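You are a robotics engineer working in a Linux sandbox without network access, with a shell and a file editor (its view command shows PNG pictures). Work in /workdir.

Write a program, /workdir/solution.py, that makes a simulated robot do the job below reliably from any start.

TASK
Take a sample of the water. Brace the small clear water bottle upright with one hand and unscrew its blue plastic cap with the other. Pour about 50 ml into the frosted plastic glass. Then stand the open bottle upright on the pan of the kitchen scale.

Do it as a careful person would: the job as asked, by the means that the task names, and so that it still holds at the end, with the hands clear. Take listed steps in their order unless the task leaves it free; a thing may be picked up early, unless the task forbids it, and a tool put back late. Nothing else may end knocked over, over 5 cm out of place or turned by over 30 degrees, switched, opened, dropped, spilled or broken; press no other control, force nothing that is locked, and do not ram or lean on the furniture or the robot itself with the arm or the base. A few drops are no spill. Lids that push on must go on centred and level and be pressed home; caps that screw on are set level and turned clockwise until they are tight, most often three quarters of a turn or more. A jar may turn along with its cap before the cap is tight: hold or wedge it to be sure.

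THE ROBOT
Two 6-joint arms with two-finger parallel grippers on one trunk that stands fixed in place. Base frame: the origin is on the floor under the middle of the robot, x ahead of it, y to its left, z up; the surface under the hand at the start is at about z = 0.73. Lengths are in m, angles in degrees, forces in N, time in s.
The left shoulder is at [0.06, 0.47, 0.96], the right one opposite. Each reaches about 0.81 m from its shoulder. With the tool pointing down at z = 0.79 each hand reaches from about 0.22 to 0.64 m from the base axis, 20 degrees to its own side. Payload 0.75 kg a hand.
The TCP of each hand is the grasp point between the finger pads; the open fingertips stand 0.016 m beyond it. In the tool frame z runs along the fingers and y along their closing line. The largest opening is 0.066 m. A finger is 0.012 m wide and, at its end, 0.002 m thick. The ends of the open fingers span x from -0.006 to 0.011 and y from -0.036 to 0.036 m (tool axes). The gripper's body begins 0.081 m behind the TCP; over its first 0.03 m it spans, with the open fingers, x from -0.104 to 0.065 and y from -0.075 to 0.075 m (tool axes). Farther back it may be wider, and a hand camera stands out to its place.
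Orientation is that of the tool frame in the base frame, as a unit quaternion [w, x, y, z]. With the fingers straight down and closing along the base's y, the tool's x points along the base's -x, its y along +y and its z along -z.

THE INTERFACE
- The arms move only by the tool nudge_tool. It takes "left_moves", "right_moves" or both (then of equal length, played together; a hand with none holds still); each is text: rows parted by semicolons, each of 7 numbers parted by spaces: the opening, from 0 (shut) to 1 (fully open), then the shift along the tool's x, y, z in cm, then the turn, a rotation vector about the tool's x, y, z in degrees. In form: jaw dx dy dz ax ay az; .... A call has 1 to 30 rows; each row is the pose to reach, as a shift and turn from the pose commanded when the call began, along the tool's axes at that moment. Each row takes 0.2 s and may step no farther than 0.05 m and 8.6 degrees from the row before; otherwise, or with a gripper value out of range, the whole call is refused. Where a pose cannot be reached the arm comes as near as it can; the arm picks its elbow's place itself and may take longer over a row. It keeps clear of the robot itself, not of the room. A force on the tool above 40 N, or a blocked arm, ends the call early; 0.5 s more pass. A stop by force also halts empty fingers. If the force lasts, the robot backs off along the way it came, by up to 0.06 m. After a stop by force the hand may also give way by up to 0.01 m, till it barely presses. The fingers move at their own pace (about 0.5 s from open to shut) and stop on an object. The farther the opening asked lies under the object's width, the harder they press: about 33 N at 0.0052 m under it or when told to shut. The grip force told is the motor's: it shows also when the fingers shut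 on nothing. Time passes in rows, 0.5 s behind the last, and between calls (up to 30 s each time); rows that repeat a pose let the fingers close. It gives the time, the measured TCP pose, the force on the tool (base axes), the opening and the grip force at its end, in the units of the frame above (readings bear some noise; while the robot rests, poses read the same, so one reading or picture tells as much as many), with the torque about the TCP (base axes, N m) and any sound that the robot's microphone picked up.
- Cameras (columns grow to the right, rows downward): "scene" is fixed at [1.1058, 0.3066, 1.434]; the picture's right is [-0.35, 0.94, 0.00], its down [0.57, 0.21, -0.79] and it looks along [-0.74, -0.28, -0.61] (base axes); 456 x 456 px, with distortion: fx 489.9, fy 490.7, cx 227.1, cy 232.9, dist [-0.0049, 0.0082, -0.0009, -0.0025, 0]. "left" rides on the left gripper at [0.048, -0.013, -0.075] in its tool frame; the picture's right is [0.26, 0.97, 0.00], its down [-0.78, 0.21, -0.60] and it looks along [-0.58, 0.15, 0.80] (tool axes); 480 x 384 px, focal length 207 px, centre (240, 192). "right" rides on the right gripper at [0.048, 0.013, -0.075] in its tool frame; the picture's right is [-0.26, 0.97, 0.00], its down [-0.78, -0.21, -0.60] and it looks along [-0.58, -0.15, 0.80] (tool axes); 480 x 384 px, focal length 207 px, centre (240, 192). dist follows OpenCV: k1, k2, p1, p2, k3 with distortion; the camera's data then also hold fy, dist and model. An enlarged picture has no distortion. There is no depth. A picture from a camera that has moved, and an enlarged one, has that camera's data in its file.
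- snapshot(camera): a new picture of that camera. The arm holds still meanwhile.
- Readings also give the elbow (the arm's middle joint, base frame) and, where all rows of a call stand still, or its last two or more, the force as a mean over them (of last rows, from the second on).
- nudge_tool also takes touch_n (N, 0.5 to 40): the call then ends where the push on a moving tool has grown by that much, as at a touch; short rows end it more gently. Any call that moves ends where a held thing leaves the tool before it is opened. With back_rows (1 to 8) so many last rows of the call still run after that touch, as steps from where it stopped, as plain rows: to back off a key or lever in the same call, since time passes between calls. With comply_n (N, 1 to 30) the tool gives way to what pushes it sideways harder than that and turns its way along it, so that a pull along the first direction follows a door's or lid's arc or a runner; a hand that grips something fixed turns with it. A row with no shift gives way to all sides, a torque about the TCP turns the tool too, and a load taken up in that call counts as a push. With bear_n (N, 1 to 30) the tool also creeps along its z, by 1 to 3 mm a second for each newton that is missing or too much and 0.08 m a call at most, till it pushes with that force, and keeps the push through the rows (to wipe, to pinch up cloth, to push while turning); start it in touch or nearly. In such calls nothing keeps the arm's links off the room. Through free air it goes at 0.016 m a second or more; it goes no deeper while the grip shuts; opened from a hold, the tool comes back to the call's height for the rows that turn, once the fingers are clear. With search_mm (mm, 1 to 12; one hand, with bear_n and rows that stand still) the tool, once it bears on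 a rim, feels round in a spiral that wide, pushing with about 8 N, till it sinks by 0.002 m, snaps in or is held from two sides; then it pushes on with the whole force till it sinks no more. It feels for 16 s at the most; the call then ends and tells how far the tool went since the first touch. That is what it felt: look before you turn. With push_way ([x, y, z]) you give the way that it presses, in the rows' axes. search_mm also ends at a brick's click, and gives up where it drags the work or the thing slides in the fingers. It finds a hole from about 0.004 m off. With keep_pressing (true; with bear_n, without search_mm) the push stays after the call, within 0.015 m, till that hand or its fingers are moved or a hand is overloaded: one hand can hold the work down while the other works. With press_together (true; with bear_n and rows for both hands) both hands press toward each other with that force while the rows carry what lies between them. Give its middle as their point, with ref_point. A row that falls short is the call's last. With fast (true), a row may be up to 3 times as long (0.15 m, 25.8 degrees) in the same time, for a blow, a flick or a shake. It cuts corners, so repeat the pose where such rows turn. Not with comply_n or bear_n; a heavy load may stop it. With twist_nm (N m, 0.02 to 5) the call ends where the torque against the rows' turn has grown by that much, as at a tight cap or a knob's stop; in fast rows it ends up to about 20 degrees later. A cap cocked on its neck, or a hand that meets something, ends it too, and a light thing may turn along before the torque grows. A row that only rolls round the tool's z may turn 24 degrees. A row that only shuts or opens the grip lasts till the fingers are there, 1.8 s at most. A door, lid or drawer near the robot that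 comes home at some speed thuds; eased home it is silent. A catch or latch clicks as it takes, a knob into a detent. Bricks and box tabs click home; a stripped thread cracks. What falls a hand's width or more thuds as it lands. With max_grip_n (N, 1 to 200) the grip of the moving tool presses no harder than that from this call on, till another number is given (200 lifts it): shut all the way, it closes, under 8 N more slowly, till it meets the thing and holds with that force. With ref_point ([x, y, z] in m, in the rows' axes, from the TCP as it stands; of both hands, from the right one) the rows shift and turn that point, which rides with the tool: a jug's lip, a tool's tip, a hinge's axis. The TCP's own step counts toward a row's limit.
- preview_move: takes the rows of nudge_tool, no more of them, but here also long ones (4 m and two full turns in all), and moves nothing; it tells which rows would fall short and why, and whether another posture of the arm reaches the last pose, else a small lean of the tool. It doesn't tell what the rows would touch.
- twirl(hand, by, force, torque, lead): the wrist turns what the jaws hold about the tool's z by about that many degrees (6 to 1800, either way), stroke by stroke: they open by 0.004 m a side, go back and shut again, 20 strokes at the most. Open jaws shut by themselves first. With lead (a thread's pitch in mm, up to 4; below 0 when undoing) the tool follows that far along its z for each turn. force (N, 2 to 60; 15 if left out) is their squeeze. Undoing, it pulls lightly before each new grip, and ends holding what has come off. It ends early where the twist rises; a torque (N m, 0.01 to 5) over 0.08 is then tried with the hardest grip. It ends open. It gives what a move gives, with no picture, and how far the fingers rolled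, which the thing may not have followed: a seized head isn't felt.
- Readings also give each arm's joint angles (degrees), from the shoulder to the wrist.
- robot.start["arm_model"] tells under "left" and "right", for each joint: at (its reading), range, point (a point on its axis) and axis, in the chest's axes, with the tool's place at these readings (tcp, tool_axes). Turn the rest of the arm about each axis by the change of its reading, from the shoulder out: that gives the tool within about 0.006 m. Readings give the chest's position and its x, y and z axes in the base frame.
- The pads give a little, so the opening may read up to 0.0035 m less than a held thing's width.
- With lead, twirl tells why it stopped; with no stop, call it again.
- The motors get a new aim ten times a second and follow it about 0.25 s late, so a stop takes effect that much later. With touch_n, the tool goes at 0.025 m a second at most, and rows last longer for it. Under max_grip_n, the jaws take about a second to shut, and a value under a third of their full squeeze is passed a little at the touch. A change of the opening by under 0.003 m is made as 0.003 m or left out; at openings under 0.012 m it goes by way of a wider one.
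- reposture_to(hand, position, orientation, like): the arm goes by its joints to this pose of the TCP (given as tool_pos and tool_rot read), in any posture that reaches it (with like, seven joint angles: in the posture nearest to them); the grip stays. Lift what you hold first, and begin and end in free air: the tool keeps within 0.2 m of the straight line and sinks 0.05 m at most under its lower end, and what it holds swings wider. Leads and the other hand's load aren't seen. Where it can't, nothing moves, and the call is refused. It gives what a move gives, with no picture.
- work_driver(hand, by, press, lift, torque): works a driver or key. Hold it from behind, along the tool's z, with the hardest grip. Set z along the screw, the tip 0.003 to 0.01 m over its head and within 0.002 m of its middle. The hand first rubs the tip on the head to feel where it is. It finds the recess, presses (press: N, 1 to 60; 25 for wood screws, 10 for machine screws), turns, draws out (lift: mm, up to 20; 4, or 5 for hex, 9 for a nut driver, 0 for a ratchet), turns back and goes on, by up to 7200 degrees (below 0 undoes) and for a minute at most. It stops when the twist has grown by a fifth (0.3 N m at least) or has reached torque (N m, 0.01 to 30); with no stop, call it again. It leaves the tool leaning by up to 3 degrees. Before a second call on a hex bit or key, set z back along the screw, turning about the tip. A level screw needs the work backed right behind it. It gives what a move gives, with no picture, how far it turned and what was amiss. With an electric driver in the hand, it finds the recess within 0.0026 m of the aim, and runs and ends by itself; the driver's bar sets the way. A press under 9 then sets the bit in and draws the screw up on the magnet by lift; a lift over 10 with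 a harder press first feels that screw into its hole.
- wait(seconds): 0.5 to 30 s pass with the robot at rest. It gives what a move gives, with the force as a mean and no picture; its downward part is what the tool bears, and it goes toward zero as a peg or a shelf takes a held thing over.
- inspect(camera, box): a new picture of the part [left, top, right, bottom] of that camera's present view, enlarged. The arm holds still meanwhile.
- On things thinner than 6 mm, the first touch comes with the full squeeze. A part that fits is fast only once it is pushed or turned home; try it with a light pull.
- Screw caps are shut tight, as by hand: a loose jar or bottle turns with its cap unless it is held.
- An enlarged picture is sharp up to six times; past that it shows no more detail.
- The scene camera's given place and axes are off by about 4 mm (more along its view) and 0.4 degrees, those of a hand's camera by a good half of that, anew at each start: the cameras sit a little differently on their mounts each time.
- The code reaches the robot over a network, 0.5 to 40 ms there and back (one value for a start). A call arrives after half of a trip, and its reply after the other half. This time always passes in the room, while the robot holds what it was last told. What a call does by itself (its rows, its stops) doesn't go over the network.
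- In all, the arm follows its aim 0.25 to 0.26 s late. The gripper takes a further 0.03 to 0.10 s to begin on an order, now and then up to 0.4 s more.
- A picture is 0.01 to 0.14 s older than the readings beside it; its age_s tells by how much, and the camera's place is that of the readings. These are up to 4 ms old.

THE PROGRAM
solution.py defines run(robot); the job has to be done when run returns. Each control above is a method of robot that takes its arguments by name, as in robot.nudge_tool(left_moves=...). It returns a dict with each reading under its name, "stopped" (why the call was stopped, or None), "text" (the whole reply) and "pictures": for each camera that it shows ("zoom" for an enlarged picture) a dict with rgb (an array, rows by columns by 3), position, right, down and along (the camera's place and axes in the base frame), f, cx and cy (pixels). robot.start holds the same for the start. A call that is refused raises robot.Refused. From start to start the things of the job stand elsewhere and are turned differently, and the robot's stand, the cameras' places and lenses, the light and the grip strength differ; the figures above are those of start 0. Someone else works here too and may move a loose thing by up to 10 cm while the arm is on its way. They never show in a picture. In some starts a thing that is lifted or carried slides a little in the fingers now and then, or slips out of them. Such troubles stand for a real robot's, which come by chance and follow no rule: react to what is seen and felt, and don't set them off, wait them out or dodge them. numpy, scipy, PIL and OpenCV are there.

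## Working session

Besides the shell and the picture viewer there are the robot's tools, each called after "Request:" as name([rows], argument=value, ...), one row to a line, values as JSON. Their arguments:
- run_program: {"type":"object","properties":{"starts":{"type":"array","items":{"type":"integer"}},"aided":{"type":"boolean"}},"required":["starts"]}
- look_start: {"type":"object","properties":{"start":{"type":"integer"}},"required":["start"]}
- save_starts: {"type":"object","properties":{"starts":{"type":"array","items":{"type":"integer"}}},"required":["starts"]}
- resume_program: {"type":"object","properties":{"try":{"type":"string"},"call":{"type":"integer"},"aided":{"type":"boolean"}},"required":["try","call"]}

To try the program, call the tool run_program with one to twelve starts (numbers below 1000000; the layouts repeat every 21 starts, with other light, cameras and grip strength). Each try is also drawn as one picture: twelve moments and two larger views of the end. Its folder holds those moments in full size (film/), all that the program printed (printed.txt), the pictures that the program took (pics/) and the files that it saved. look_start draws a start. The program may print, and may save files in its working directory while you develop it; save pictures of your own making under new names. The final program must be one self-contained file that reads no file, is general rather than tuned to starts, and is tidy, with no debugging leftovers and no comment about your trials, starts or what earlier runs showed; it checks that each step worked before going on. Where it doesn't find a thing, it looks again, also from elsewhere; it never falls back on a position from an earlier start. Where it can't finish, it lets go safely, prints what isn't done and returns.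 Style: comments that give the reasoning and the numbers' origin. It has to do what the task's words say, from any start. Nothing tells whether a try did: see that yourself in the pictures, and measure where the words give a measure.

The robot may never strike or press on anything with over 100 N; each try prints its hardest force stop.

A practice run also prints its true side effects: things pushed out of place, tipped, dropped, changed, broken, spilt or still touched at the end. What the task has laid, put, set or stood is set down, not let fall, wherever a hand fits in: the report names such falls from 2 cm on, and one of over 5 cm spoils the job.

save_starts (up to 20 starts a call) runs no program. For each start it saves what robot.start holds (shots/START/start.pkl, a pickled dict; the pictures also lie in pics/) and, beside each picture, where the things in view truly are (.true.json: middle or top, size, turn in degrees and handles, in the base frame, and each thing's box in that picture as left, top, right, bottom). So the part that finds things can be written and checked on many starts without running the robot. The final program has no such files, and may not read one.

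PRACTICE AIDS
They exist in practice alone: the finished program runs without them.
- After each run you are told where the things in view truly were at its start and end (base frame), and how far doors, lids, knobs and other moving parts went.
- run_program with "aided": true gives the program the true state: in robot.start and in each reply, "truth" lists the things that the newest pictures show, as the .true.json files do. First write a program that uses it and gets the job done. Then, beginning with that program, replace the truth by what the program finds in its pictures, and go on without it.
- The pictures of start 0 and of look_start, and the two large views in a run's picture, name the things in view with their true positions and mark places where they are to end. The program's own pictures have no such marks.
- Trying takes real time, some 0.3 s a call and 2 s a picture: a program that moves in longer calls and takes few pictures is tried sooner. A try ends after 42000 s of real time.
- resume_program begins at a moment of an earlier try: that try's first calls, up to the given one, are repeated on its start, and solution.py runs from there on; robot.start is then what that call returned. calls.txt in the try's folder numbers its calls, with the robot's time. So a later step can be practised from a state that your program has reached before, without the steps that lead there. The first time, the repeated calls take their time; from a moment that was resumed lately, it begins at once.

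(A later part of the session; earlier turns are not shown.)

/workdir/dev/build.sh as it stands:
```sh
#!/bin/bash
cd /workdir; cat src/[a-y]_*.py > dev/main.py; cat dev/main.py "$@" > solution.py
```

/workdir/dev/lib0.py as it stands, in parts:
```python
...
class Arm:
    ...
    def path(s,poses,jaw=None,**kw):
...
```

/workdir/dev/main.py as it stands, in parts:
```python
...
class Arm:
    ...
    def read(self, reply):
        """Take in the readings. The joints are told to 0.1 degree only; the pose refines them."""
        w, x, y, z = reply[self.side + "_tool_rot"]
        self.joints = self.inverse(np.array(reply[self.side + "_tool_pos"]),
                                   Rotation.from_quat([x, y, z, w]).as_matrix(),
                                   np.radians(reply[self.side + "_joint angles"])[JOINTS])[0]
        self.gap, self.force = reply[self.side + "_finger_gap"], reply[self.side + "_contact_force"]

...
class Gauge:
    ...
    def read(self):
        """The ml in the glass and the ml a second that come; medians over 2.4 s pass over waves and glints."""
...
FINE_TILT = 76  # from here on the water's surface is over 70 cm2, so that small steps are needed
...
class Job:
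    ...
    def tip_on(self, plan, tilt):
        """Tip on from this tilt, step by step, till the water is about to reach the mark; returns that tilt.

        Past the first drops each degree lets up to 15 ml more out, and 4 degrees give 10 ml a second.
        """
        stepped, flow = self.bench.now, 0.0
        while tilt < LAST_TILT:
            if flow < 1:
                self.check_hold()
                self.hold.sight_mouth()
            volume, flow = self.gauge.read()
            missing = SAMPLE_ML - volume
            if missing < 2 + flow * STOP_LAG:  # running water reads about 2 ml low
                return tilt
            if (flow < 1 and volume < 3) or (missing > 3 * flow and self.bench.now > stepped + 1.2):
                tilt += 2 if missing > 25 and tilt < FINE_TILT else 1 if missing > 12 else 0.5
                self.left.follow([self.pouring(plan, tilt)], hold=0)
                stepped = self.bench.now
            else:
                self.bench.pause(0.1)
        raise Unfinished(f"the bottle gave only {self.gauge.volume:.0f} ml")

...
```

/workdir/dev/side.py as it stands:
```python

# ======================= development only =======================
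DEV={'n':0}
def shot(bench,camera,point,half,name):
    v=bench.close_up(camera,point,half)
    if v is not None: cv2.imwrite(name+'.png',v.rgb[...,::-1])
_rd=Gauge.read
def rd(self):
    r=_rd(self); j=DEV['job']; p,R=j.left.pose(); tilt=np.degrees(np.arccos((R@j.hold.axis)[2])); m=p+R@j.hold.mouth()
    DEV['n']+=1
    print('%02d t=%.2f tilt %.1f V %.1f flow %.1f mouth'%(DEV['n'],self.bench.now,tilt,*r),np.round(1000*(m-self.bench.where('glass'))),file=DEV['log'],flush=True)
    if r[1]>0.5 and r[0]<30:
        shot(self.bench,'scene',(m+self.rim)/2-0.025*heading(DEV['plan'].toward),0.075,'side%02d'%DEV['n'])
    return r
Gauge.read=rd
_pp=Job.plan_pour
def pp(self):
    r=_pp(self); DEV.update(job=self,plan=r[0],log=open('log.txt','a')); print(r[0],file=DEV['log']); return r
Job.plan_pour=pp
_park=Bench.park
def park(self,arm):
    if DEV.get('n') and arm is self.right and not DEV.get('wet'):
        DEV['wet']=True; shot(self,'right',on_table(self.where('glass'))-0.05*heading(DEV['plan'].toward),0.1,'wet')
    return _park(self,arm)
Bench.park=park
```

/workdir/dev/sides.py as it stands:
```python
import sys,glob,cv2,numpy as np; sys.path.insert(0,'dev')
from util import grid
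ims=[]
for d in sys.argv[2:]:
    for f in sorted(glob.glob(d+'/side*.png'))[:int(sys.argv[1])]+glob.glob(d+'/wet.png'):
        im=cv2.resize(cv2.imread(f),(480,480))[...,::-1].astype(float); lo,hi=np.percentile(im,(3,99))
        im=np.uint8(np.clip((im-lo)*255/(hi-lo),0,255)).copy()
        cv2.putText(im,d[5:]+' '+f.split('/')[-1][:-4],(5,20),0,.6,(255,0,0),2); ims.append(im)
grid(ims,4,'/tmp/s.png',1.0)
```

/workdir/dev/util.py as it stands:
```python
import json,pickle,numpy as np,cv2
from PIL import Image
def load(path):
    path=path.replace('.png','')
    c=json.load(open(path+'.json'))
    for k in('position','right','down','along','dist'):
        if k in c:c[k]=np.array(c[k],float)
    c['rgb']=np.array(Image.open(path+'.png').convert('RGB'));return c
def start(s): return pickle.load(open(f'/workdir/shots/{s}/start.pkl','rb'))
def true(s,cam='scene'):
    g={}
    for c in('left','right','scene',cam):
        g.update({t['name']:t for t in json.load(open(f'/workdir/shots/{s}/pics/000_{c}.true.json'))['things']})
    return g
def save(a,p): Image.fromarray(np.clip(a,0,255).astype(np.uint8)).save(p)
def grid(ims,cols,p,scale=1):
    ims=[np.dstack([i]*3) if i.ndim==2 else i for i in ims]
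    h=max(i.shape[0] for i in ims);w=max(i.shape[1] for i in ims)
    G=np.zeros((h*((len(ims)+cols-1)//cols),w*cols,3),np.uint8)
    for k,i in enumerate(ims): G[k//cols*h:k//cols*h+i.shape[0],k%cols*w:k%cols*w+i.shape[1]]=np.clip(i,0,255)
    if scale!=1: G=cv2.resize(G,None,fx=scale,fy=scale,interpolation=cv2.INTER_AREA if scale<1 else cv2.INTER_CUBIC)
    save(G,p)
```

View /tmp/s.png

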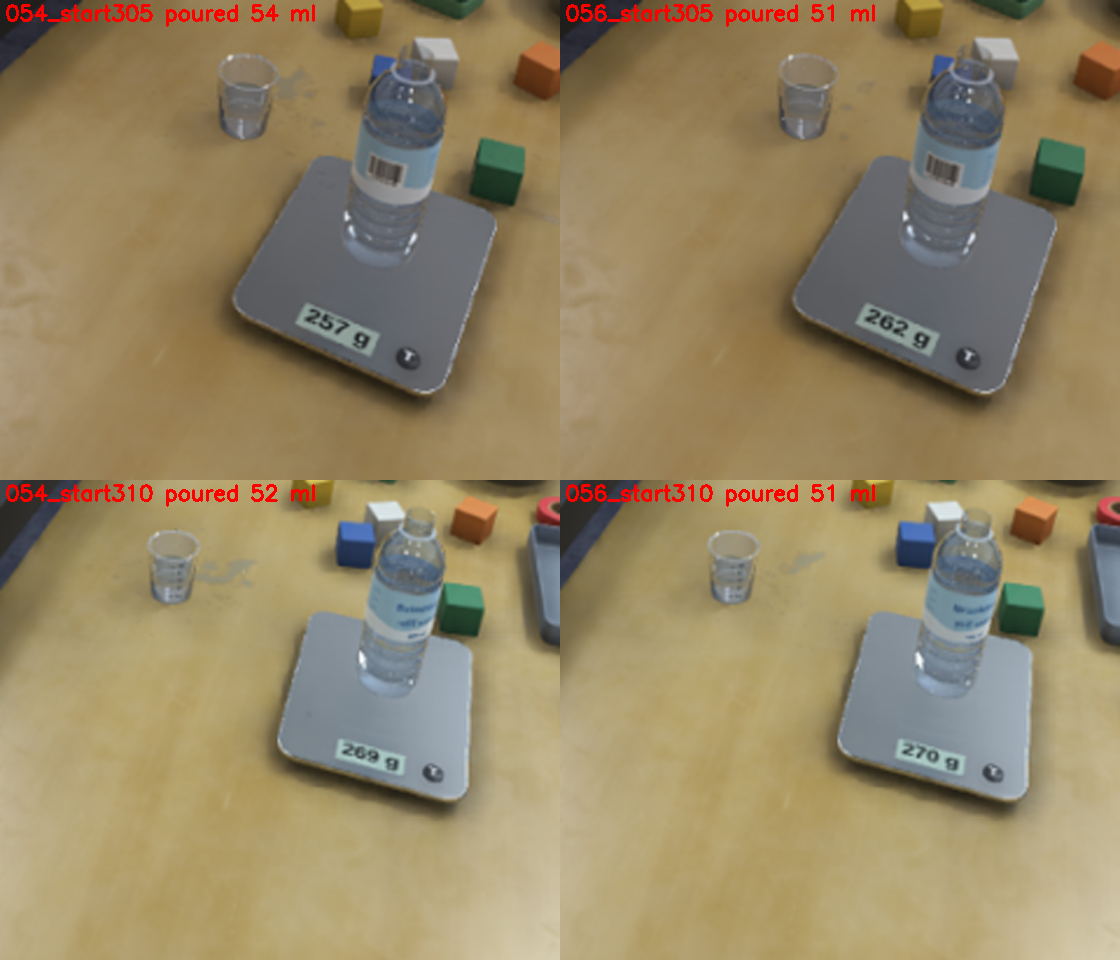

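```bash
cd /workdir && cp -r src dev/src_final2 && python - <<'EOF'
p='src/g_job.py'; s=open(p).read()
old='''        Past the first drops each degree lets up to 15 ml more out, and 4 degrees give 10 ml a second.
        """'''
new='''        Past the first drops each degree lets up to 15 ml more out, and 4 degrees give 10 ml a second.
        A mere trickle runs back along the neck and drips off, so the steps stay large till water collects.
        """'''
assert old in s; s=s.replace(old,new)
old='''                tilt += 2 if missing > 25 and tilt < FINE_TILT else 1 if missing > 12 else 0.5
'''
new='''                tilt += 2 if volume < 3 or (missing > 25 and tilt < FINE_TILT) else 1 if missing > 12 else 0.5
'''
assert old in s; s=s.replace(old,new); open(p,'w').write(s)
s=open('dev/side.py').read()
s=s.replace("    if r[1]>0.5 and r[0]<30:\n","    if False:\n"); open('dev/wetlog.py','w').write(s)
EOF
bash dev/build.sh dev/wetlog.py && python -m py_compile solution.py && diff dev/main.py dev/final_candidate2.py
```

```text
1729d1728
<         A mere trickle runs back along the neck and drips off, so the steps stay large till water collects.
1741c1740
<                 tilt += 2 if volume < 3 or (missing > 25 and tilt < FINE_TILT) else 1 if missing > 12 else 0.5
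---
>                 tilt += 2 if missing > 25 and tilt < FINE_TILT else 1 if missing > 12 else 0.5
```

Request:
run_program(starts=[406,407,408,409,410,415,399,402,404,401])

```text
start 406: the program ran to its end; ended at 255 s after 291 calls; force stops 0; side effects: none; picture: runs/057_start406/film.png
truly, at the start (base frame, m): still water bottle middle [0.453, -0.029, 0.826], turned -159.0 degrees; frosted plastic glass middle [0.357, 0.0, 0.763], turned 53.0 degrees; kitchen scale pan top [0.61, 0.068, 0.748], turned 0.0 degrees; bottle cap middle [0.453, -0.029, 0.918], turned -159.0 degrees; plastic spoon middle [0.267, -0.496, 0.785], turned -149.0 degrees; large plastic mug middle [0.251, -0.489, 0.773], turned 120.0 degrees; wooden cube middle [0.555, 0.295, 0.75], turned -78.0 degrees
truly, at the end (base frame, m): still water bottle middle [0.609, 0.067, 0.844], turned -119.0 degrees; frosted plastic glass middle [0.357, 0.0, 0.763], turned 53.0 degrees; kitchen scale pan top [0.61, 0.068, 0.748], turned 0.0 degrees; plastic spoon middle [0.267, -0.496, 0.785], turned -149.0 degrees; large plastic mug middle [0.251, -0.489, 0.773], turned 120.0 degrees; kitchen scale middle [0.61, 0.05, 0.739], turned 0.0 degrees; wooden cube middle [0.555, 0.295, 0.75], turned -78.0 degrees; wooden cube middle [0.68, 0.212, 0.75], turned -82.0 degrees; bottle cap middle [0.426, -0.313, 0.738], turned -25.0 degrees; wooden cube middle [0.585, 0.355, 0.75], turned -63.0 degrees; kitchen scale tare button middle [0.665, -0.036, 0.749], slid to -0.0 (shut 0.0, open 0.002); wooden cube middle [0.485, 0.41, 0.75], turned -49.0 degrees; funnel middle [0.85, 0.1, 0.792], turned -70.0 degrees
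truly, parts that move: kitchen scale tare button slides from 0 (shut) to 2 (open) mm: -0 at the start, -0 to -0 on the way, -0 at the end; measuring tape hook slides from 0 (shut) to 45 (open) mm: -0 at the start, -0 to -0 on the way, -0 at the end
poured 54 ml
done

start 407: the program ran to its end; ended at 206 s after 256 calls; force stops 0; side effects: none; picture: runs/057_start407/film.png
truly, at the start (base frame, m): still water bottle middle [0.37, -0.118, 0.826], turned -98.0 degrees; frosted plastic glass middle [0.464, 0.132, 0.763], turned 48.0 degrees; kitchen scale pan top [0.61, 0.118, 0.748], turned 0.0 degrees; bottle cap middle [0.37, -0.118, 0.918], turned -98.0 degrees; plastic spoon middle [0.267, -0.446, 0.785], turned -149.0 degrees; large plastic mug middle [0.251, -0.44, 0.773], turned 120.0 degrees
truly, at the end (base frame, m): still water bottle middle [0.606, 0.117, 0.844], turned -66.0 degrees; frosted plastic glass middle [0.464, 0.132, 0.763], turned 48.0 degrees; kitchen scale pan top [0.61, 0.118, 0.748], turned 0.0 degrees; plastic spoon middle [0.267, -0.446, 0.785], turned -149.0 degrees; large plastic mug middle [0.251, -0.44, 0.773], turned 120.0 degrees; wooden cube middle [0.555, 0.345, 0.75], turned -78.0 degrees; kitchen scale middle [0.61, 0.1, 0.739], turned 0.0 degrees; steel nail middle [0.307, -0.664, 0.835], turned -97.0 degrees; wooden cube middle [0.68, 0.262, 0.75], turned -82.0 degrees; wooden cube middle [0.585, 0.405, 0.75], turned -63.0 degrees; bottle cap middle [0.473, -0.289, 0.738], turned 38.0 degrees; kitchen scale tare button middle [0.665, 0.014, 0.749], slid to -0.0 (shut 0.0, open 0.002); wooden cube middle [0.485, 0.46, 0.75], turned -49.0 degrees; wooden cube middle [0.69, 0.452,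 0.75], turned -112.0 degrees; tape measure middle [0.501, -0.679, 0.747], turned -143.0 degrees; tape lock slider middle [0.469, -0.698, 0.747], slid to 0.0 (shut 0.0, open 0.007)
truly, parts that move: tape lock slider slides from 0 (shut) to 7 (open) mm: 0 at the start, 0 to 0 on the way, 0 at the end; kitchen scale tare button slides from 0 (shut) to 2 (open) mm: -0 at the start, -0 to -0 on the way, -0 at the end; measuring tape hook slides from 0 (shut) to 45 (open) mm: -0 at the start, -0 to -0 on the way, -0 at the end
poured 50 ml
done

start 408: the program ran to its end; ended at 251 s after 288 calls; force stops 0; side effects: none; picture: runs/057_start408/film.png
truly, at the start (base frame, m): still water bottle middle [0.437, -0.057, 0.826], turned -22.0 degrees; frosted plastic glass middle [0.348, 0.144, 0.763], turned 109.0 degrees; kitchen scale pan top [0.61, 0.168, 0.748], turned 0.0 degrees; bottle cap middle [0.437, -0.057, 0.918], turned -22.0 degrees; plastic spoon middle [0.267, -0.396, 0.785], turned -149.0 degrees; large plastic mug middle [0.251, -0.389, 0.773], turned 120.0 degrees; kitchen scale middle [0.61, 0.15, 0.739], turned 0.0 degrees; wooden cube middle [0.555, 0.395, 0.75], turned -78.0 degrees; kitchen scale tare button middle [0.665, 0.064, 0.749], slid to -0.0 (shut 0.0, open 0.002)
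truly, at the end (base frame, m): still water bottle middle [0.615, 0.164, 0.844], turned 16.0 degrees; frosted plastic glass middle [0.348, 0.144, 0.763], turned 109.0 degrees; kitchen scale pan top [0.61, 0.168, 0.748], turned 0.0 degrees; plastic spoon middle [0.267, -0.396, 0.785], turned -149.0 degrees; steel nail middle [0.308, -0.613, 0.835], turned -97.0 degrees; large plastic mug middle [0.251, -0.389, 0.773], turned 120.0 degrees; kitchen scale middle [0.61, 0.15, 0.739], turned 0.0 degrees; steel nail middle [0.303, -0.657, 0.835], turned -97.0 degrees; wooden cube middle [0.555, 0.395, 0.75], turned -78.0 degrees; wooden cube middle [0.68, 0.312, 0.75], turned -82.0 degrees; bottle cap middle [0.455, -0.29, 0.738], turned 111.0 degrees; kitchen scale tare button middle [0.665, 0.064, 0.749], slid to -0.0 (shut 0.0, open 0.002); wooden cube middle [0.585, 0.455, 0.75], turned -63.0 degrees; wooden cube middle [0.485, 0.51, 0.75], turned -49.0 degrees; tape measure middle [0.501, -0.628, 0.747], turned -143.0 degrees; tape lock slider middle [0.469, -0.647, 0.747], slid to 0.0 (shut 0.0, open 0.007)
truly, parts that move: kitchen scale tare button slides from 0 (shut) to 2 (open) mm: -0 at the start, -0 to -0 on the way, -0 at the end; tape lock slider slides from 0 (shut) to 7 (open) mm: 0 at the start, 0 to 0 on the way, 0 at the end
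poured 52 ml
done

start 409: the program ran to its end; ended at 288 s after 324 calls; force stops 0; side effects: none; picture: runs/057_start409/film.png
truly, at the start (base frame, m): still water bottle middle [0.335, 0.016, 0.826], turned -153.0 degrees; frosted plastic glass middle [0.353, 0.18, 0.763], turned 109.0 degrees; kitchen scale pan top [0.61, 0.118, 0.748], turned 0.0 degrees; bottle cap middle [0.335, 0.016, 0.918], turned -153.0 degrees; wooden cube middle [0.555, 0.345, 0.75], turned -78.0 degrees; kitchen scale middle [0.61, 0.1, 0.739], turned 0.0 degrees
truly, at the end (base frame, m): still water bottle middle [0.61, 0.115, 0.844], turned -100.0 degrees; frosted plastic glass middle [0.353, 0.18, 0.763], turned 109.0 degrees; kitchen scale pan top [0.61, 0.118, 0.748], turned 0.0 degrees; plastic spoon middle [0.267, -0.446, 0.785], turned -149.0 degrees; large plastic mug middle [0.251, -0.44, 0.773], turned 120.0 degrees; kitchen scale middle [0.61, 0.1, 0.739], turned 0.0 degrees; wooden cube middle [0.555, 0.345, 0.75], turned -78.0 degrees; steel nail middle [0.307, -0.664, 0.835], turned -97.0 degrees; wooden cube middle [0.68, 0.262, 0.75], turned -82.0 degrees; steel nail middle [0.303, -0.708, 0.835], turned -97.0 degrees; bottle cap middle [0.42, -0.249, 0.738], turned -2.0 degrees; kitchen scale tare button middle [0.665, 0.014, 0.749], slid to -0.0 (shut 0.0, open 0.002); wooden cube middle [0.585, 0.405, 0.75], turned -63.0 degrees; wooden cube middle [0.485, 0.46, 0.75], turned -49.0 degrees; wooden cube middle [0.69, 0.452, 0.75], turned -112.0 degrees; tape measure middle [0.501, -0.679, 0.747], turned -143.0 degrees
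truly, parts that move: tape lock slider slides from 0 (shut) to 7 (open) mm: 0 at the start, 0 to 0 on the way, 0 at the end; kitchen scale tare button slides from 0 (shut) to 2 (open) mm: -0 at the start, -0 to -0 on the way, -0 at the end; measuring tape hook slides from 0 (shut) to 45 (open) mm: -0 at the start, -0 to -0 on the way, -0 at the end
poured 52 ml
done

start 410: the program ran to its end; ended at 213 s after 266 calls; force stops 0; side effects: none; picture: runs/057_start410/film.png
truly, at the start (base frame, m): still water bottle middle [0.342, -0.067, 0.826], turned 147.0 degrees; frosted plastic glass middle [0.441, 0.177, 0.763], turned -149.0 degrees; kitchen scale pan top [0.61, 0.068, 0.748], turned 0.0 degrees; bottle cap middle [0.342, -0.067, 0.918], turned 147.0 degrees; plastic spoon middle [0.267, -0.496, 0.785], turned -149.0 degrees; large plastic mug middle [0.251, -0.489, 0.773], turned 120.0 degrees; kitchen scale tare button middle [0.665, -0.036, 0.749], slid to -0.0 (shut 0.0, open 0.002); kitchen scale middle [0.61, 0.05, 0.739], turned 0.0 degrees
truly, at the end (base frame, m): still water bottle middle [0.611, 0.068, 0.844], turned -132.0 degrees; frosted plastic glass middle [0.441, 0.177, 0.763], turned -149.0 degrees; kitchen scale pan top [0.61, 0.068, 0.748], turned 0.0 degrees; plastic spoon middle [0.267, -0.496, 0.785], turned -149.0 degrees; large plastic mug middle [0.251, -0.489, 0.773], turned 120.0 degrees; kitchen scale middle [0.61, 0.05, 0.739], turned 0.0 degrees; kitchen scale tare button middle [0.665, -0.036, 0.749], slid to -0.0 (shut 0.0, open 0.002); wooden cube middle [0.555, 0.295, 0.75], turned -78.0 degrees; wooden cube middle [0.68, 0.212, 0.75], turned -82.0 degrees; bottle cap middle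 [0.422, -0.245, 0.738], turned -73.0 degrees; wooden cube middle [0.585, 0.355, 0.75], turned -63.0 degrees; wooden cube middle [0.485, 0.41, 0.75], turned -49.0 degrees
truly, parts that move: kitchen scale tare button slides from 0 (shut) to 2 (open) mm: -0 at the start, -0 to -0 on the way, -0 at the end; measuring tape hook slides from 0 (shut) to 45 (open) mm: -0 at the start, -0 to -0 on the way, -0 at the end
poured 51 ml
done

start 415: the program ran to its end; ended at 212 s after 251 calls; force stops 0; side effects: none; picture: runs/057_start415/film.png
truly, at the start (base frame, m): still water bottle middle [0.356, -0.112, 0.826], turned -3.0 degrees; frosted plastic glass middle [0.365, 0.202, 0.763], turned -58.0 degrees; kitchen scale pan top [0.61, 0.118, 0.748], turned 0.0 degrees; bottle cap middle [0.356, -0.112, 0.918], turned -3.0 degrees; plastic spoon middle [0.267, -0.446, 0.785], turned -149.0 degrees; kitchen scale middle [0.61, 0.1, 0.739], turned 0.0 degrees; large plastic mug middle [0.251, -0.44, 0.773], turned 120.0 degrees; wooden cube middle [0.555, 0.345, 0.75], turned -78.0 degrees
truly, at the end (base frame, m): still water bottle middle [0.609, 0.122, 0.844], turned 38.0 degrees; frosted plastic glass middle [0.365, 0.202, 0.763], turned -58.0 degrees; kitchen scale pan top [0.61, 0.118, 0.748], turned 0.0 degrees; plastic spoon middle [0.267, -0.446, 0.785], turned -149.0 degrees; large plastic mug middle [0.251, -0.44, 0.773], turned 120.0 degrees; kitchen scale middle [0.61, 0.1, 0.739], turned 0.0 degrees; steel nail middle [0.307, -0.664, 0.835], turned -97.0 degrees; wooden cube middle [0.68, 0.262, 0.75], turned -82.0 degrees; kitchen scale tare button middle [0.665, 0.014, 0.749], slid to -0.0 (shut 0.0, open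 0.002); bottle cap middle [0.487, -0.271, 0.738], turned 131.0 degrees; tape measure middle [0.501, -0.679, 0.747], turned -143.0 degrees; tape lock slider middle [0.469, -0.698, 0.747], slid to 0.0 (shut 0.0, open 0.007); polystyrene foam block middle [0.299, -0.752, 0.776], turned -97.0 degrees; funnel middle [0.85, 0.15, 0.792], turned -70.0 degrees
truly, parts that move: tape lock slider slides from 0 (shut) to 7 (open) mm: 0 at the start, 0 to 0 on the way, 0 at the end; kitchen scale tare button slides from 0 (shut) to 2 (open) mm: -0 at the start, -0 to -0 on the way, -0 at the end; measuring tape hook slides from 0 (shut) to 45 (open) mm: -0 at the start, -0 to -0 on the way, -0 at the end
poured 52 ml
done

start 399: the program ran to its end; ended at 264 s after 275 calls; force stops 0; side effects: none; picture: runs/057_start399/film.png
truly, at the start (base frame, m): still water bottle middle [0.479, -0.165, 0.826], turned -103.0 degrees; frosted plastic glass middle [0.501, 0.269, 0.763], turned -34.0 degrees; kitchen scale pan top [0.66, 0.118, 0.748], turned 0.0 degrees; bottle cap middle [0.479, -0.165, 0.918], turned -103.0 degrees; kitchen scale middle [0.66, 0.1, 0.739], turned 0.0 degrees; wooden cube middle [0.605, 0.345, 0.75], turned -78.0 degrees; plastic spoon middle [0.317, -0.446, 0.785], turned -149.0 degrees
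truly, at the end (base frame, m): still water bottle middle [0.661, 0.118, 0.844], turned -43.0 degrees; frosted plastic glass middle [0.501, 0.269, 0.763], turned -34.0 degrees; kitchen scale pan top [0.66, 0.118, 0.748], turned 0.0 degrees; plastic spoon middle [0.317, -0.446, 0.785], turned -149.0 degrees; large plastic mug middle [0.301, -0.44, 0.773], turned 120.0 degrees; kitchen scale middle [0.66, 0.1, 0.739], turned 0.0 degrees; steel nail middle [0.357, -0.664, 0.835], turned -97.0 degrees; wooden cube middle [0.73, 0.262, 0.75], turned -82.0 degrees; bottle cap middle [0.469, -0.292, 0.738], turned 44.0 degrees; steel nail middle [0.353, -0.708, 0.835], turned -97.0 degrees; kitchen scale tare button middle [0.715, 0.014, 0.749], slid to -0.0 (shut 0.0, open 0.002); polystyrene foam block middle [0.349, -0.752, 0.776], turned -97.0 degrees; funnel middle [0.9, 0.15, 0.792], turned -70.0 degrees; tape lock slider middle [0.519, -0.698, 0.747], slid to 0.0 (shut 0.0, open 0.007); tape measure middle [0.551, -0.679, 0.747], turned -143.0 degrees
truly, parts that move: tape lock slider slides from 0 (shut) to 7 (open) mm: 0 at the start, 0 to 0 on the way, 0 at the end; kitchen scale tare button slides from 0 (shut) to 2 (open) mm: -0 at the start, -0 to -0 on the way, -0 at the end; measuring tape hook slides from 0 (shut) to 45 (open) mm: -0 at the start, -0 to -0 on the way, -0 at the end
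poured 51 ml
done

start 402: the program ran to its end; ended at 241 s after 271 calls; force stops 0; side effects: none; picture: runs/057_start402/film.png
truly, at the start (base frame, m): still water bottle middle [0.563, -0.117, 0.826], turned 83.0 degrees; frosted plastic glass middle [0.376, 0.169, 0.763], turned -99.0 degrees; kitchen scale pan top [0.61, 0.118, 0.748], turned 0.0 degrees; bottle cap middle [0.563, -0.117, 0.918], turned 83.0 degrees; plastic spoon middle [0.267, -0.446, 0.785], turned -149.0 degrees; large plastic mug middle [0.251, -0.439, 0.773], turned 120.0 degrees
truly, at the end (base frame, m): still water bottle middle [0.607, 0.119, 0.844], turned 138.0 degrees; frosted plastic glass middle [0.376, 0.169, 0.763], turned -99.0 degrees; kitchen scale pan top [0.61, 0.118, 0.748], turned 0.0 degrees; plastic spoon middle [0.267, -0.446, 0.785], turned -149.0 degrees; large plastic mug middle [0.251, -0.439, 0.773], turned 120.0 degrees; kitchen scale middle [0.61, 0.1, 0.739], turned 0.0 degrees; wooden cube middle [0.555, 0.345, 0.75], turned -78.0 degrees; steel nail middle [0.308, -0.663, 0.835], turned -97.0 degrees; wooden cube middle [0.68, 0.262, 0.75], turned -82.0 degrees; steel nail middle [0.303, -0.707, 0.835], turned -97.0 degrees; wooden cube middle [0.585, 0.405, 0.75], turned -63.0 degrees; kitchen scale tare button middle [0.665, 0.014, 0.749], slid to -0.0 (shut 0.0, open 0.002); bottle cap middle [0.491, -0.255, 0.738], turned -126.0 degrees; wooden cube middle [0.485, 0.46, 0.75], turned -49.0 degrees; tape measure middle [0.501, -0.678, 0.747], turned -143.0 degrees; tape lock slider middle [0.469, -0.697, 0.747], slid to 0.0 (shut 0.0, open 0.007)
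truly, parts that move: tape lock slider slides from 0 (shut) to 7 (open) mm: 0 at the start, 0 to 0 on the way, 0 at the end; kitchen scale tare button slides from 0 (shut) to 2 (open) mm: -0 at the start, -0 to -0 on the way, -0 at the end; measuring tape hook slides from 0 (shut) to 45 (open) mm: -0 at the start, -0 to -0 on the way, -0 at the end
poured 51 ml
done

start 404: the program ran to its end; ended at 252 s after 282 calls; force stops 0; side effects: none; picture: runs/057_start404/film.png
truly, at the start (base frame, m): still water bottle middle [0.523, -0.162, 0.826], turned -37.0 degrees; frosted plastic glass middle [0.394, 0.16, 0.763], turned 140.0 degrees; kitchen scale pan top [0.66, 0.118, 0.748], turned 0.0 degrees; bottle cap middle [0.523, -0.162, 0.918], turned -37.0 degrees; plastic spoon middle [0.317, -0.446, 0.785], turned -149.0 degrees; large plastic mug middle [0.301, -0.439, 0.773], turned 120.0 degrees
truly, at the end (base frame, m): still water bottle middle [0.657, 0.119, 0.844], turned 18.0 degrees; frosted plastic glass middle [0.394, 0.16, 0.763], turned 140.0 degrees; kitchen scale pan top [0.66, 0.118, 0.748], turned 0.0 degrees; plastic spoon middle [0.317, -0.446, 0.785], turned -149.0 degrees; large plastic mug middle [0.301, -0.439, 0.773], turned 120.0 degrees; kitchen scale middle [0.66, 0.1, 0.739], turned 0.0 degrees; steel nail middle [0.358, -0.663, 0.835], turned -97.0 degrees; wooden cube middle [0.605, 0.345, 0.75], turned -78.0 degrees; wooden cube middle [0.73, 0.262, 0.75], turned -82.0 degrees; bottle cap middle [0.476, -0.289, 0.738], turned 115.0 degrees; steel nail middle [0.353, -0.707, 0.835], turned -97.0 degrees; kitchen scale tare button middle [0.715, 0.014, 0.749], slid to -0.0 (shut 0.0,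 open 0.002); wooden cube middle [0.535, 0.46, 0.75], turned -49.0 degrees; polystyrene foam block middle [0.35, -0.752, 0.776], turned -97.0 degrees; funnel middle [0.9, 0.15, 0.792], turned -70.0 degrees; tape lock slider middle [0.519, -0.697, 0.747], slid to 0.0 (shut 0.0, open 0.007)
truly, parts that move: tape lock slider slides from 0 (shut) to 7 (open) mm: 0 at the start, 0 to 0 on the way, 0 at the end; kitchen scale tare button slides from 0 (shut) to 2 (open) mm: -0 at the start, -0 to -0 on the way, -0 at the end; measuring tape hook slides from 0 (shut) to 45 (open) mm: -0 at the start, -0 to -0 on the way, -0 at the end
poured 49 ml
done

start 401: the program ran to its end; ended at 256 s after 282 calls; force stops 0; side effects: none; picture: runs/057_start401/film.png
truly, at the start (base frame, m): still water bottle middle [0.403, 0.024, 0.826], turned 120.0 degrees; frosted plastic glass middle [0.393, 0.204, 0.763], turned 175.0 degrees; kitchen scale pan top [0.61, 0.118, 0.748], turned 0.0 degrees; bottle cap middle [0.403, 0.024, 0.918], turned 120.0 degrees; wooden cube middle [0.555, 0.345, 0.75], turned -78.0 degrees; wooden cube middle [0.485, 0.46, 0.75], turned -49.0 degrees; wooden cube middle [0.585, 0.405, 0.75], turned -63.0 degrees; wooden cube middle [0.68, 0.262, 0.75], turned -82.0 degrees; kitchen scale middle [0.61, 0.1, 0.739], turned 0.0 degrees; wooden cube middle [0.69, 0.452, 0.75], turned -112.0 degrees; wooden cube middle [0.35, 0.6, 0.75], turned -90.0 degrees; sponge middle [0.55, 0.58, 0.746]
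truly, at the end (base frame, m): still water bottle middle [0.611, 0.111, 0.844], turned 145.0 degrees; frosted plastic glass middle [0.393, 0.204, 0.763], turned 175.0 degrees; kitchen scale pan top [0.61, 0.118, 0.748], turned 0.0 degrees; plastic spoon middle [0.267, -0.446, 0.785], turned -149.0 degrees; large plastic mug middle [0.251, -0.439, 0.773], turned 120.0 degrees; wooden cube middle [0.555, 0.345, 0.75], turned -78.0 degrees; kitchen scale middle [0.61, 0.1, 0.739], turned 0.0 degrees; steel nail middle [0.308, -0.663, 0.835], turned -97.0 degrees; wooden cube middle [0.68, 0.262, 0.75], turned -82.0 degrees; wooden cube middle [0.585, 0.405, 0.75], turned -63.0 degrees; steel nail middle [0.303, -0.707, 0.835], turned -97.0 degrees; bottle cap middle [0.472, -0.271, 0.738], turned -103.0 degrees; kitchen scale tare button middle [0.665, 0.014, 0.749], slid to -0.0 (shut 0.0, open 0.002); wooden cube middle [0.485, 0.46, 0.75], turned -49.0 degrees; funnel middle [0.85, 0.15, 0.792], turned -70.0 degrees; tape measure middle [0.501, -0.678, 0.747], turned -143.0 degrees
truly, parts that move: kitchen scale tare button slides from 0 (shut) to 2 (open) mm: -0 at the start, -0 to -0 on the way, -0 at the end; measuring tape hook slides from 0 (shut) to 45 (open) mm: -0 at the start, -0 to -0 on the way, -0 at the end
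poured 52 ml
done
```

```bash
cd /workdir && cp dev/final_candidate2.py solution.py && python dev/sides.py 0 runs/057_* && for d in runs/057_*; do echo -n "${d:14}: "; awk 'NR>1 && ($8>0.4||$6>1){ if($4!=t){printf "[%s] ",$4; t=$4}; if(n++%3==0) printf "%.0f/%.0f ",$6,$8 } END{print ""}' $d/log.txt; done
```

```text
399: [86.2] 9/7 17/12 20/10 [87.2] 32/12 39/12 44/12 
401: [82.1] 0/7 [83.9] 20/12 23/11 [85.1] 30/7 35/8 40/8 44/9 
402: [83.7] 0/7 [85.9] 20/13 24/12 24/10 [87.0] 32/9 40/11 
404: [82.2] 0/7 [84.0] 19/14 19/10 22/10 [84.9] 30/7 34/8 39/9 44/9 
406: [81.8] 15/7 16/10 17/6 [83.0] 29/8 35/11 40/10 43/8 44/7 45/5 47/4 
407: [83.8] 11/7 [85.9] 24/14 28/11 36/14 38/11 42/10 
408: [86.1] 0/7 11/8 11/8 [86.7] 19/9 22/7 [88.0] 32/8 38/10 41/9 43/7 45/5 
409: [88.0] 9/7 10/6 [89.1] 19/9 25/10 29/10 33/9 37/8 39/7 41/7 44/6 45/5 
410: [88.2] 18/8 22/13 27/12 32/10 35/9 37/8 41/7 43/6 41/4 46/5 
415: [84.0] 10/7 14/8 [85.0] 23/10 30/10 35/10 40/10 41/8 41/7 
```

View /tmp/s.png

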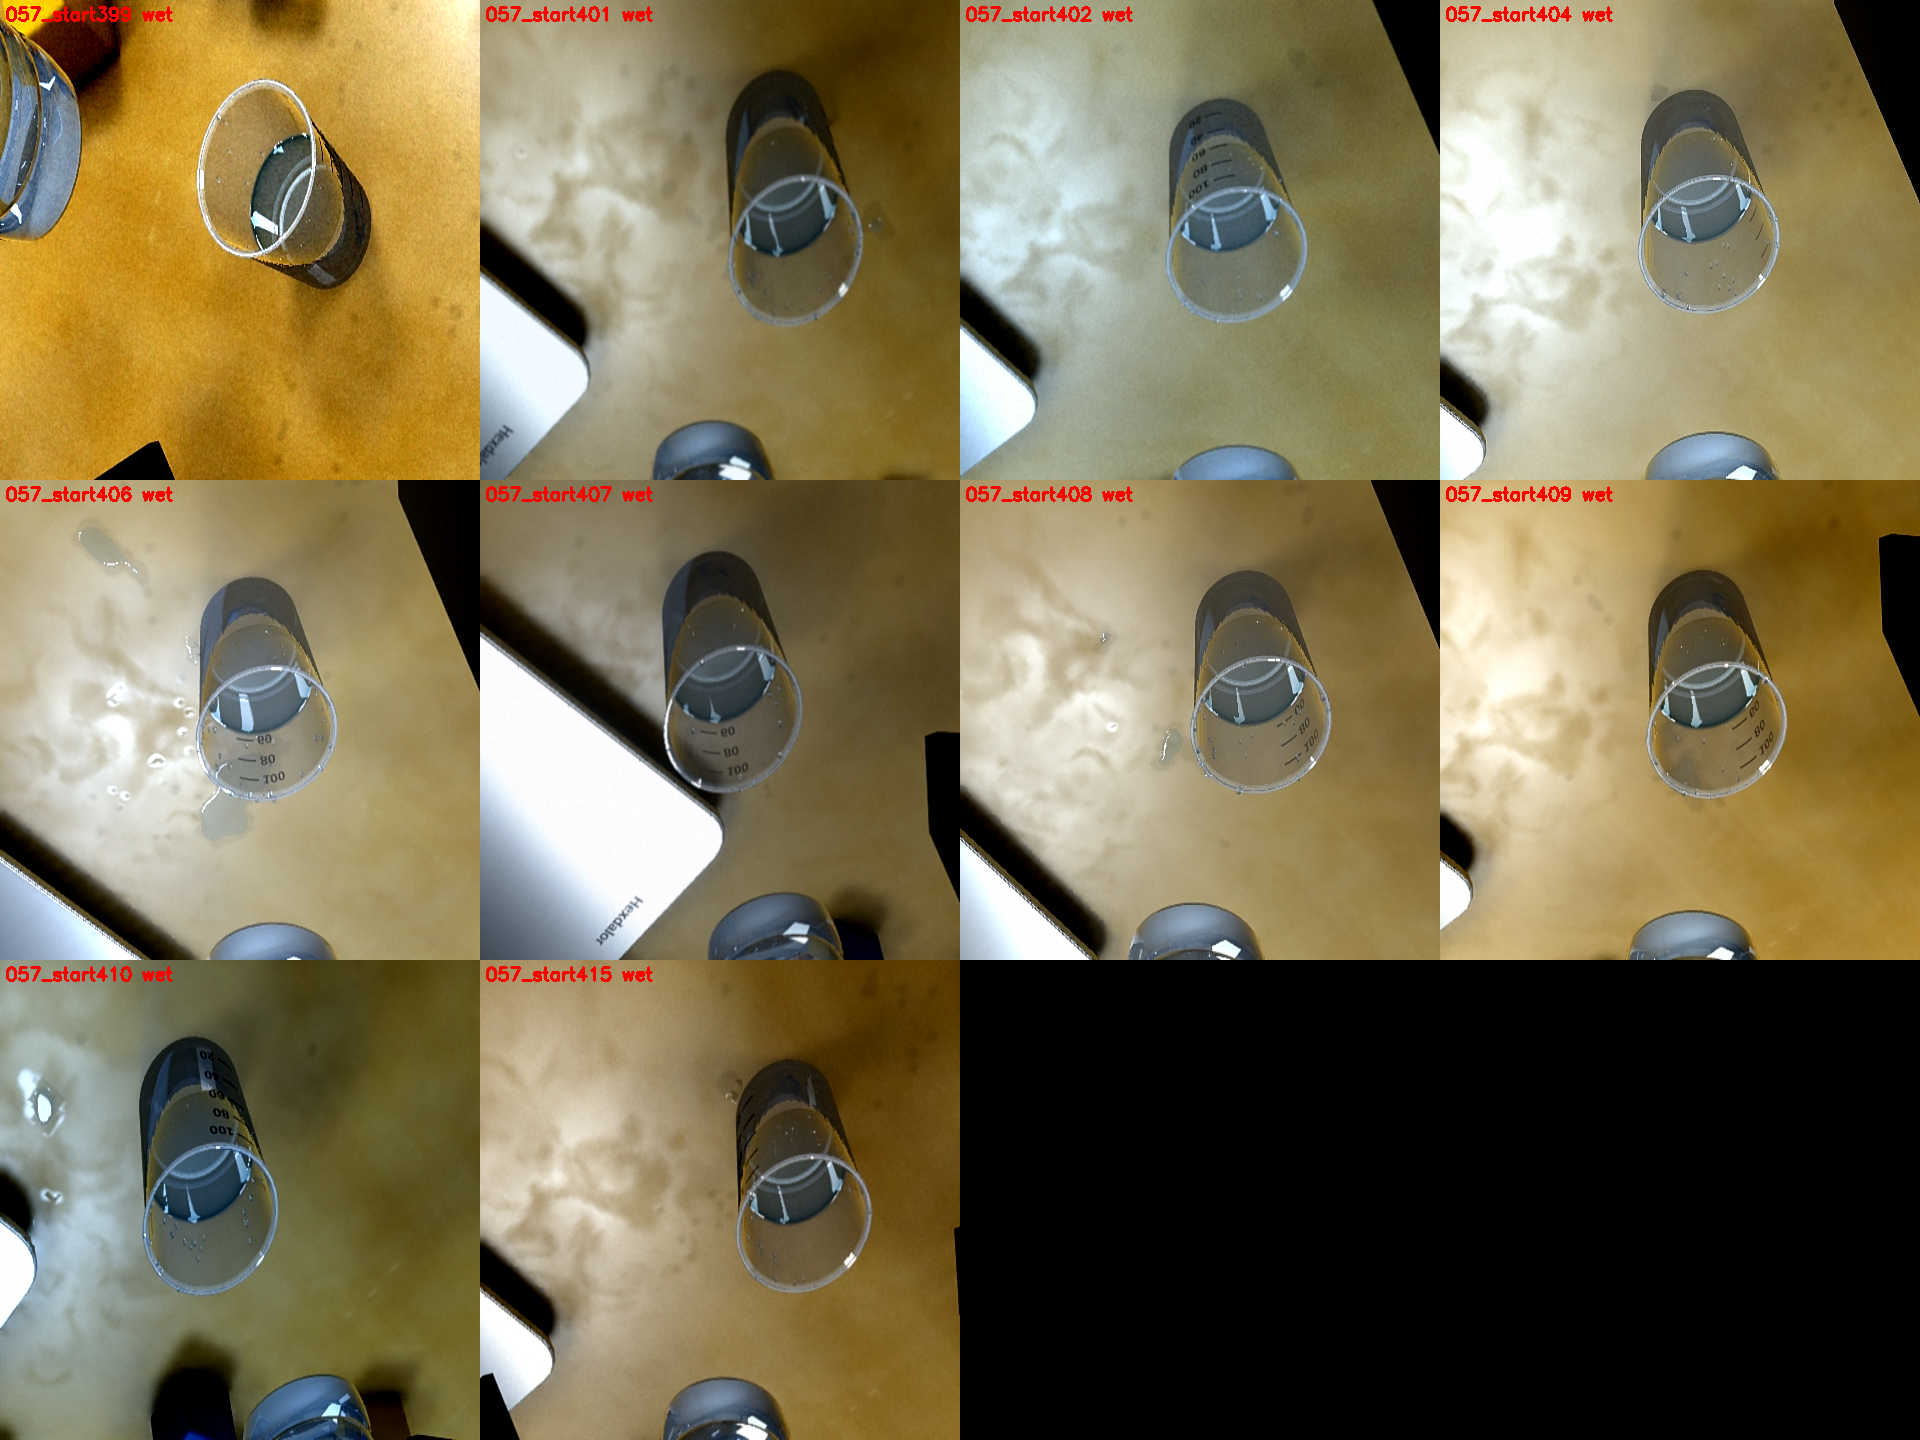

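```bash
cd /workdir && cat > /tmp/onset.py <<'EOF'
import sys,glob,json,cv2,numpy as np; sys.path.insert(0,'dev')
from util import grid
ims=[]
for d in sys.argv[1:]:
    fs=sorted(glob.glob(d+'/pics/*_zoom.json'),key=lambda f:int(f.split('/')[-1].split('_')[0]))
    left=max(int(f.split('/')[-1].split('_')[0]) for f in glob.glob(d+'/pics/*_left.json') if int(f.split('/')[-1].split('_')[0])<int(fs[-12].split('/')[-1].split('_')[0])-15)
    sel=[f for f in fs if int(f.split('/')[-1].split('_')[0])>=left-3]
    for f in sel[:12]:
        im=cv2.resize(cv2.imread(f[:-5]+'.png'),(320,320))[...,::-1].astype(float); lo,hi=np.percentile(im,(3,99))
        im=np.uint8(np.clip((im-lo)*255/(hi-lo),0,255)).copy()
        cv2.putText(im,d[-3:]+' '+f.split('/')[-1][:3],(5,20),0,.6,(255,0,0),2); ims.append(im)
grid(ims,6,'/tmp/s.png',1.0)
EOF
python /tmp/onset.py runs/057_start406 runs/057_start410; grep -B3 -A3 "tilt 81.8 V 1[45]" runs/057_start406/log.txt | head -9; head -1 runs/057_start406/log.txt
```

```text
19 t=216.86 tilt 76.2 V 0.0 flow 0.0 mouth [ 8.  7. 52.]
20 t=217.94 tilt 78.0 V 0.0 flow 0.0 mouth [ 7.  6. 48.]
21 t=218.94 tilt 80.2 V 0.0 flow 0.0 mouth [ 6.  9. 44.]
22 t=219.94 tilt 81.8 V 15.0 flow 7.0 mouth [ 7.  3. 43.]
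23 t=220.10 tilt 81.8 V 14.5 flow 7.0 mouth [ 7.  3. 43.]
24 t=220.26 tilt 81.8 V 15.0 flow 10.3 mouth [ 7.  3. 43.]
25 t=220.41 tilt 81.8 V 16.4 flow 10.2 mouth [ 7.  3. 43.]
26 t=220.57 tilt 81.8 V 15.5 flow 6.1 mouth [ 7.  3. 43.]
27 t=220.73 tilt 81.8 V 17.6 flow 7.4 mouth [ 7.  3. 43.]
Plan(toward=np.float64(-135.60934353700898), azimuth=np.float64(-57.609343537008975), floor=0.033)
```

View /tmp/s.png

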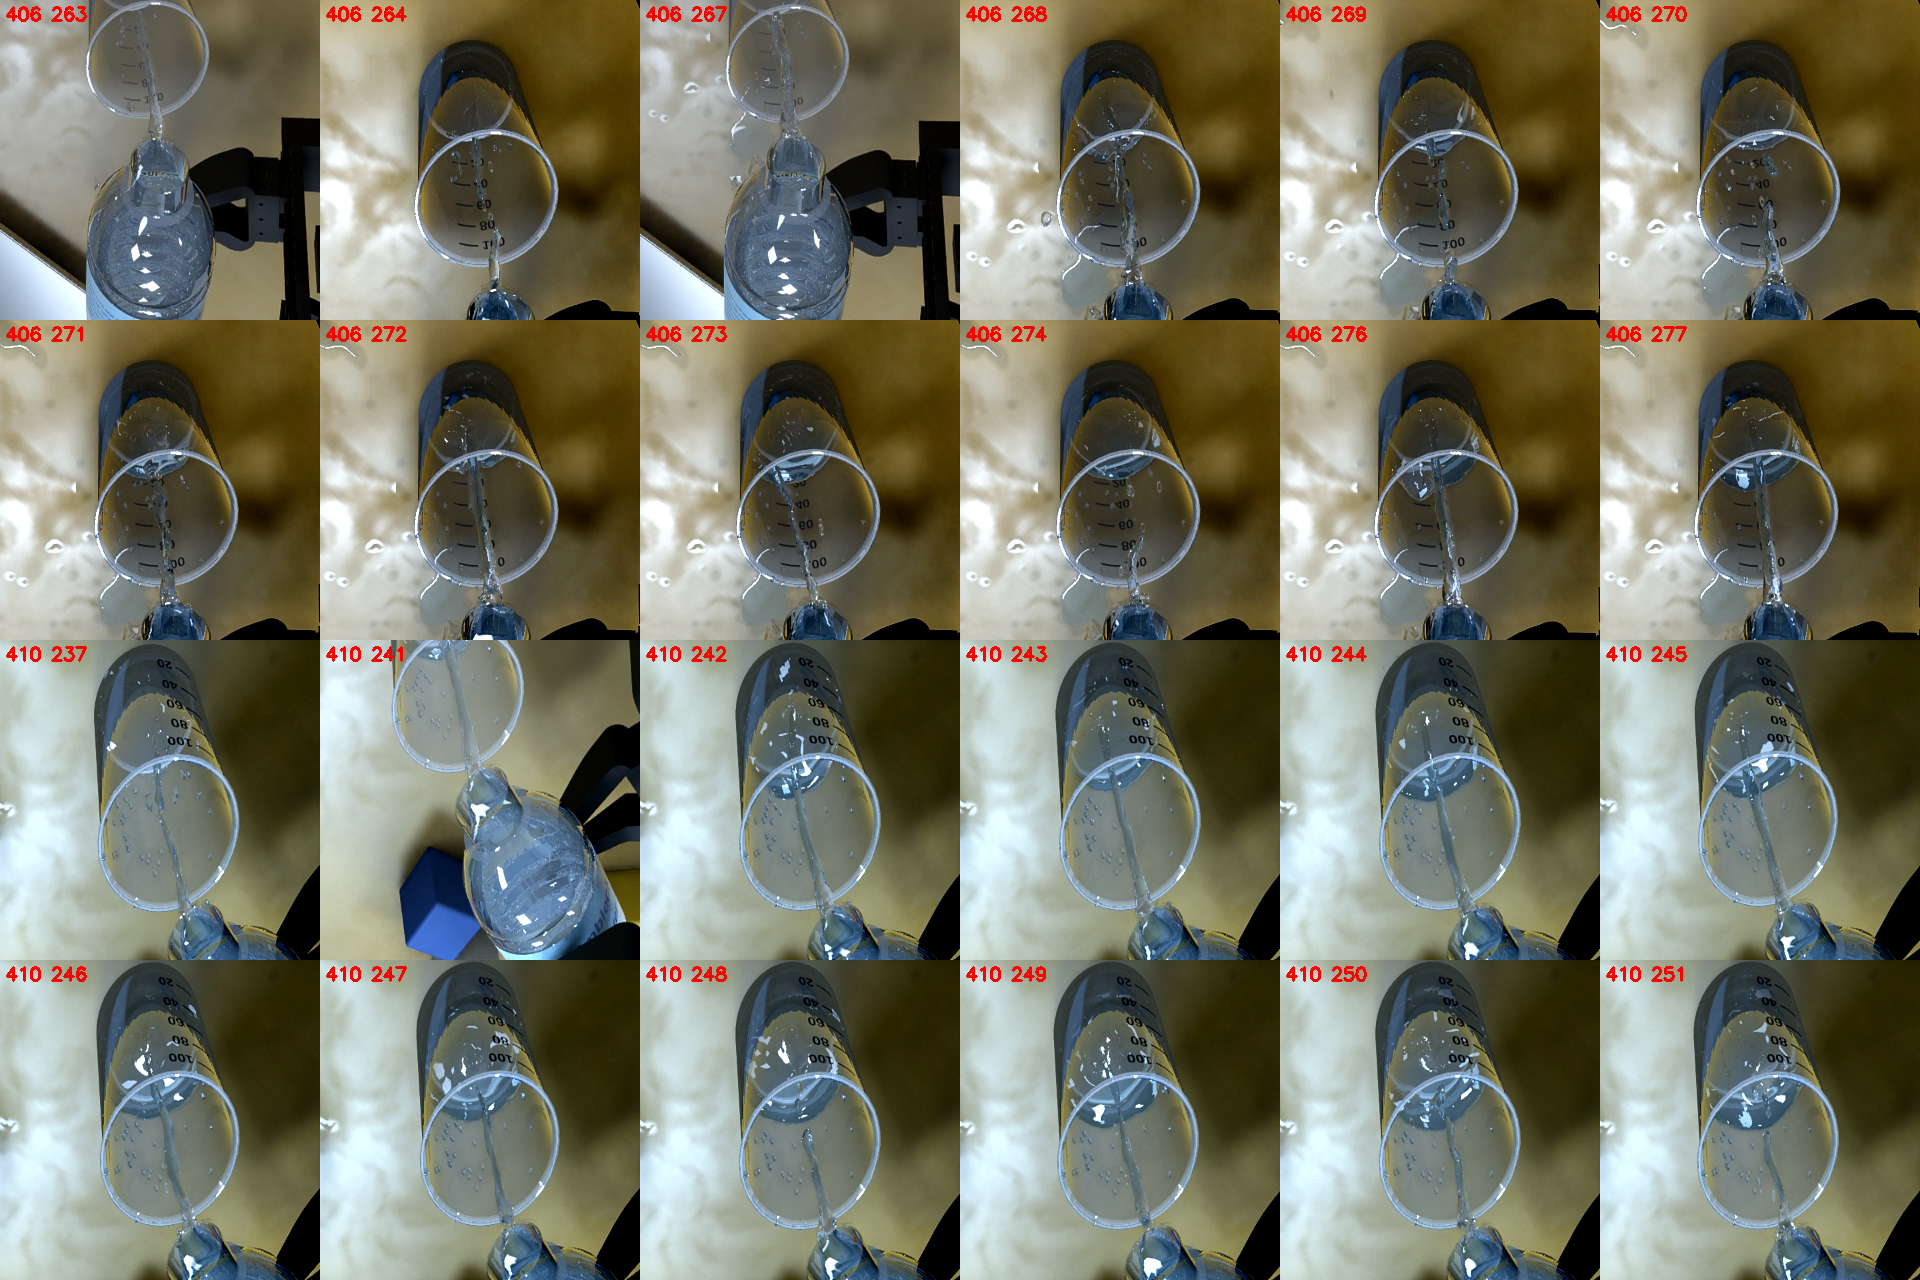

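```bash
cd /workdir && bash dev/build.sh && cp solution.py dev/final_candidate3.py && python -m py_compile solution.py && awk 'length>120' solution.py | wc -l && grep -n -i -E "DEV\b|pickle|imwrite|open\(|truth" solution.py; diff solution.py dev/final_candidate2.py
```

```text
0
1729d1728
<         A mere trickle runs back along the neck and drips off, so the steps stay large till water collects.
1741c1740
<                 tilt += 2 if volume < 3 or (missing > 25 and tilt < FINE_TILT) else 1 if missing > 12 else 0.5
---
>                 tilt += 2 if missing > 25 and tilt < FINE_TILT else 1 if missing > 12 else 0.5
```

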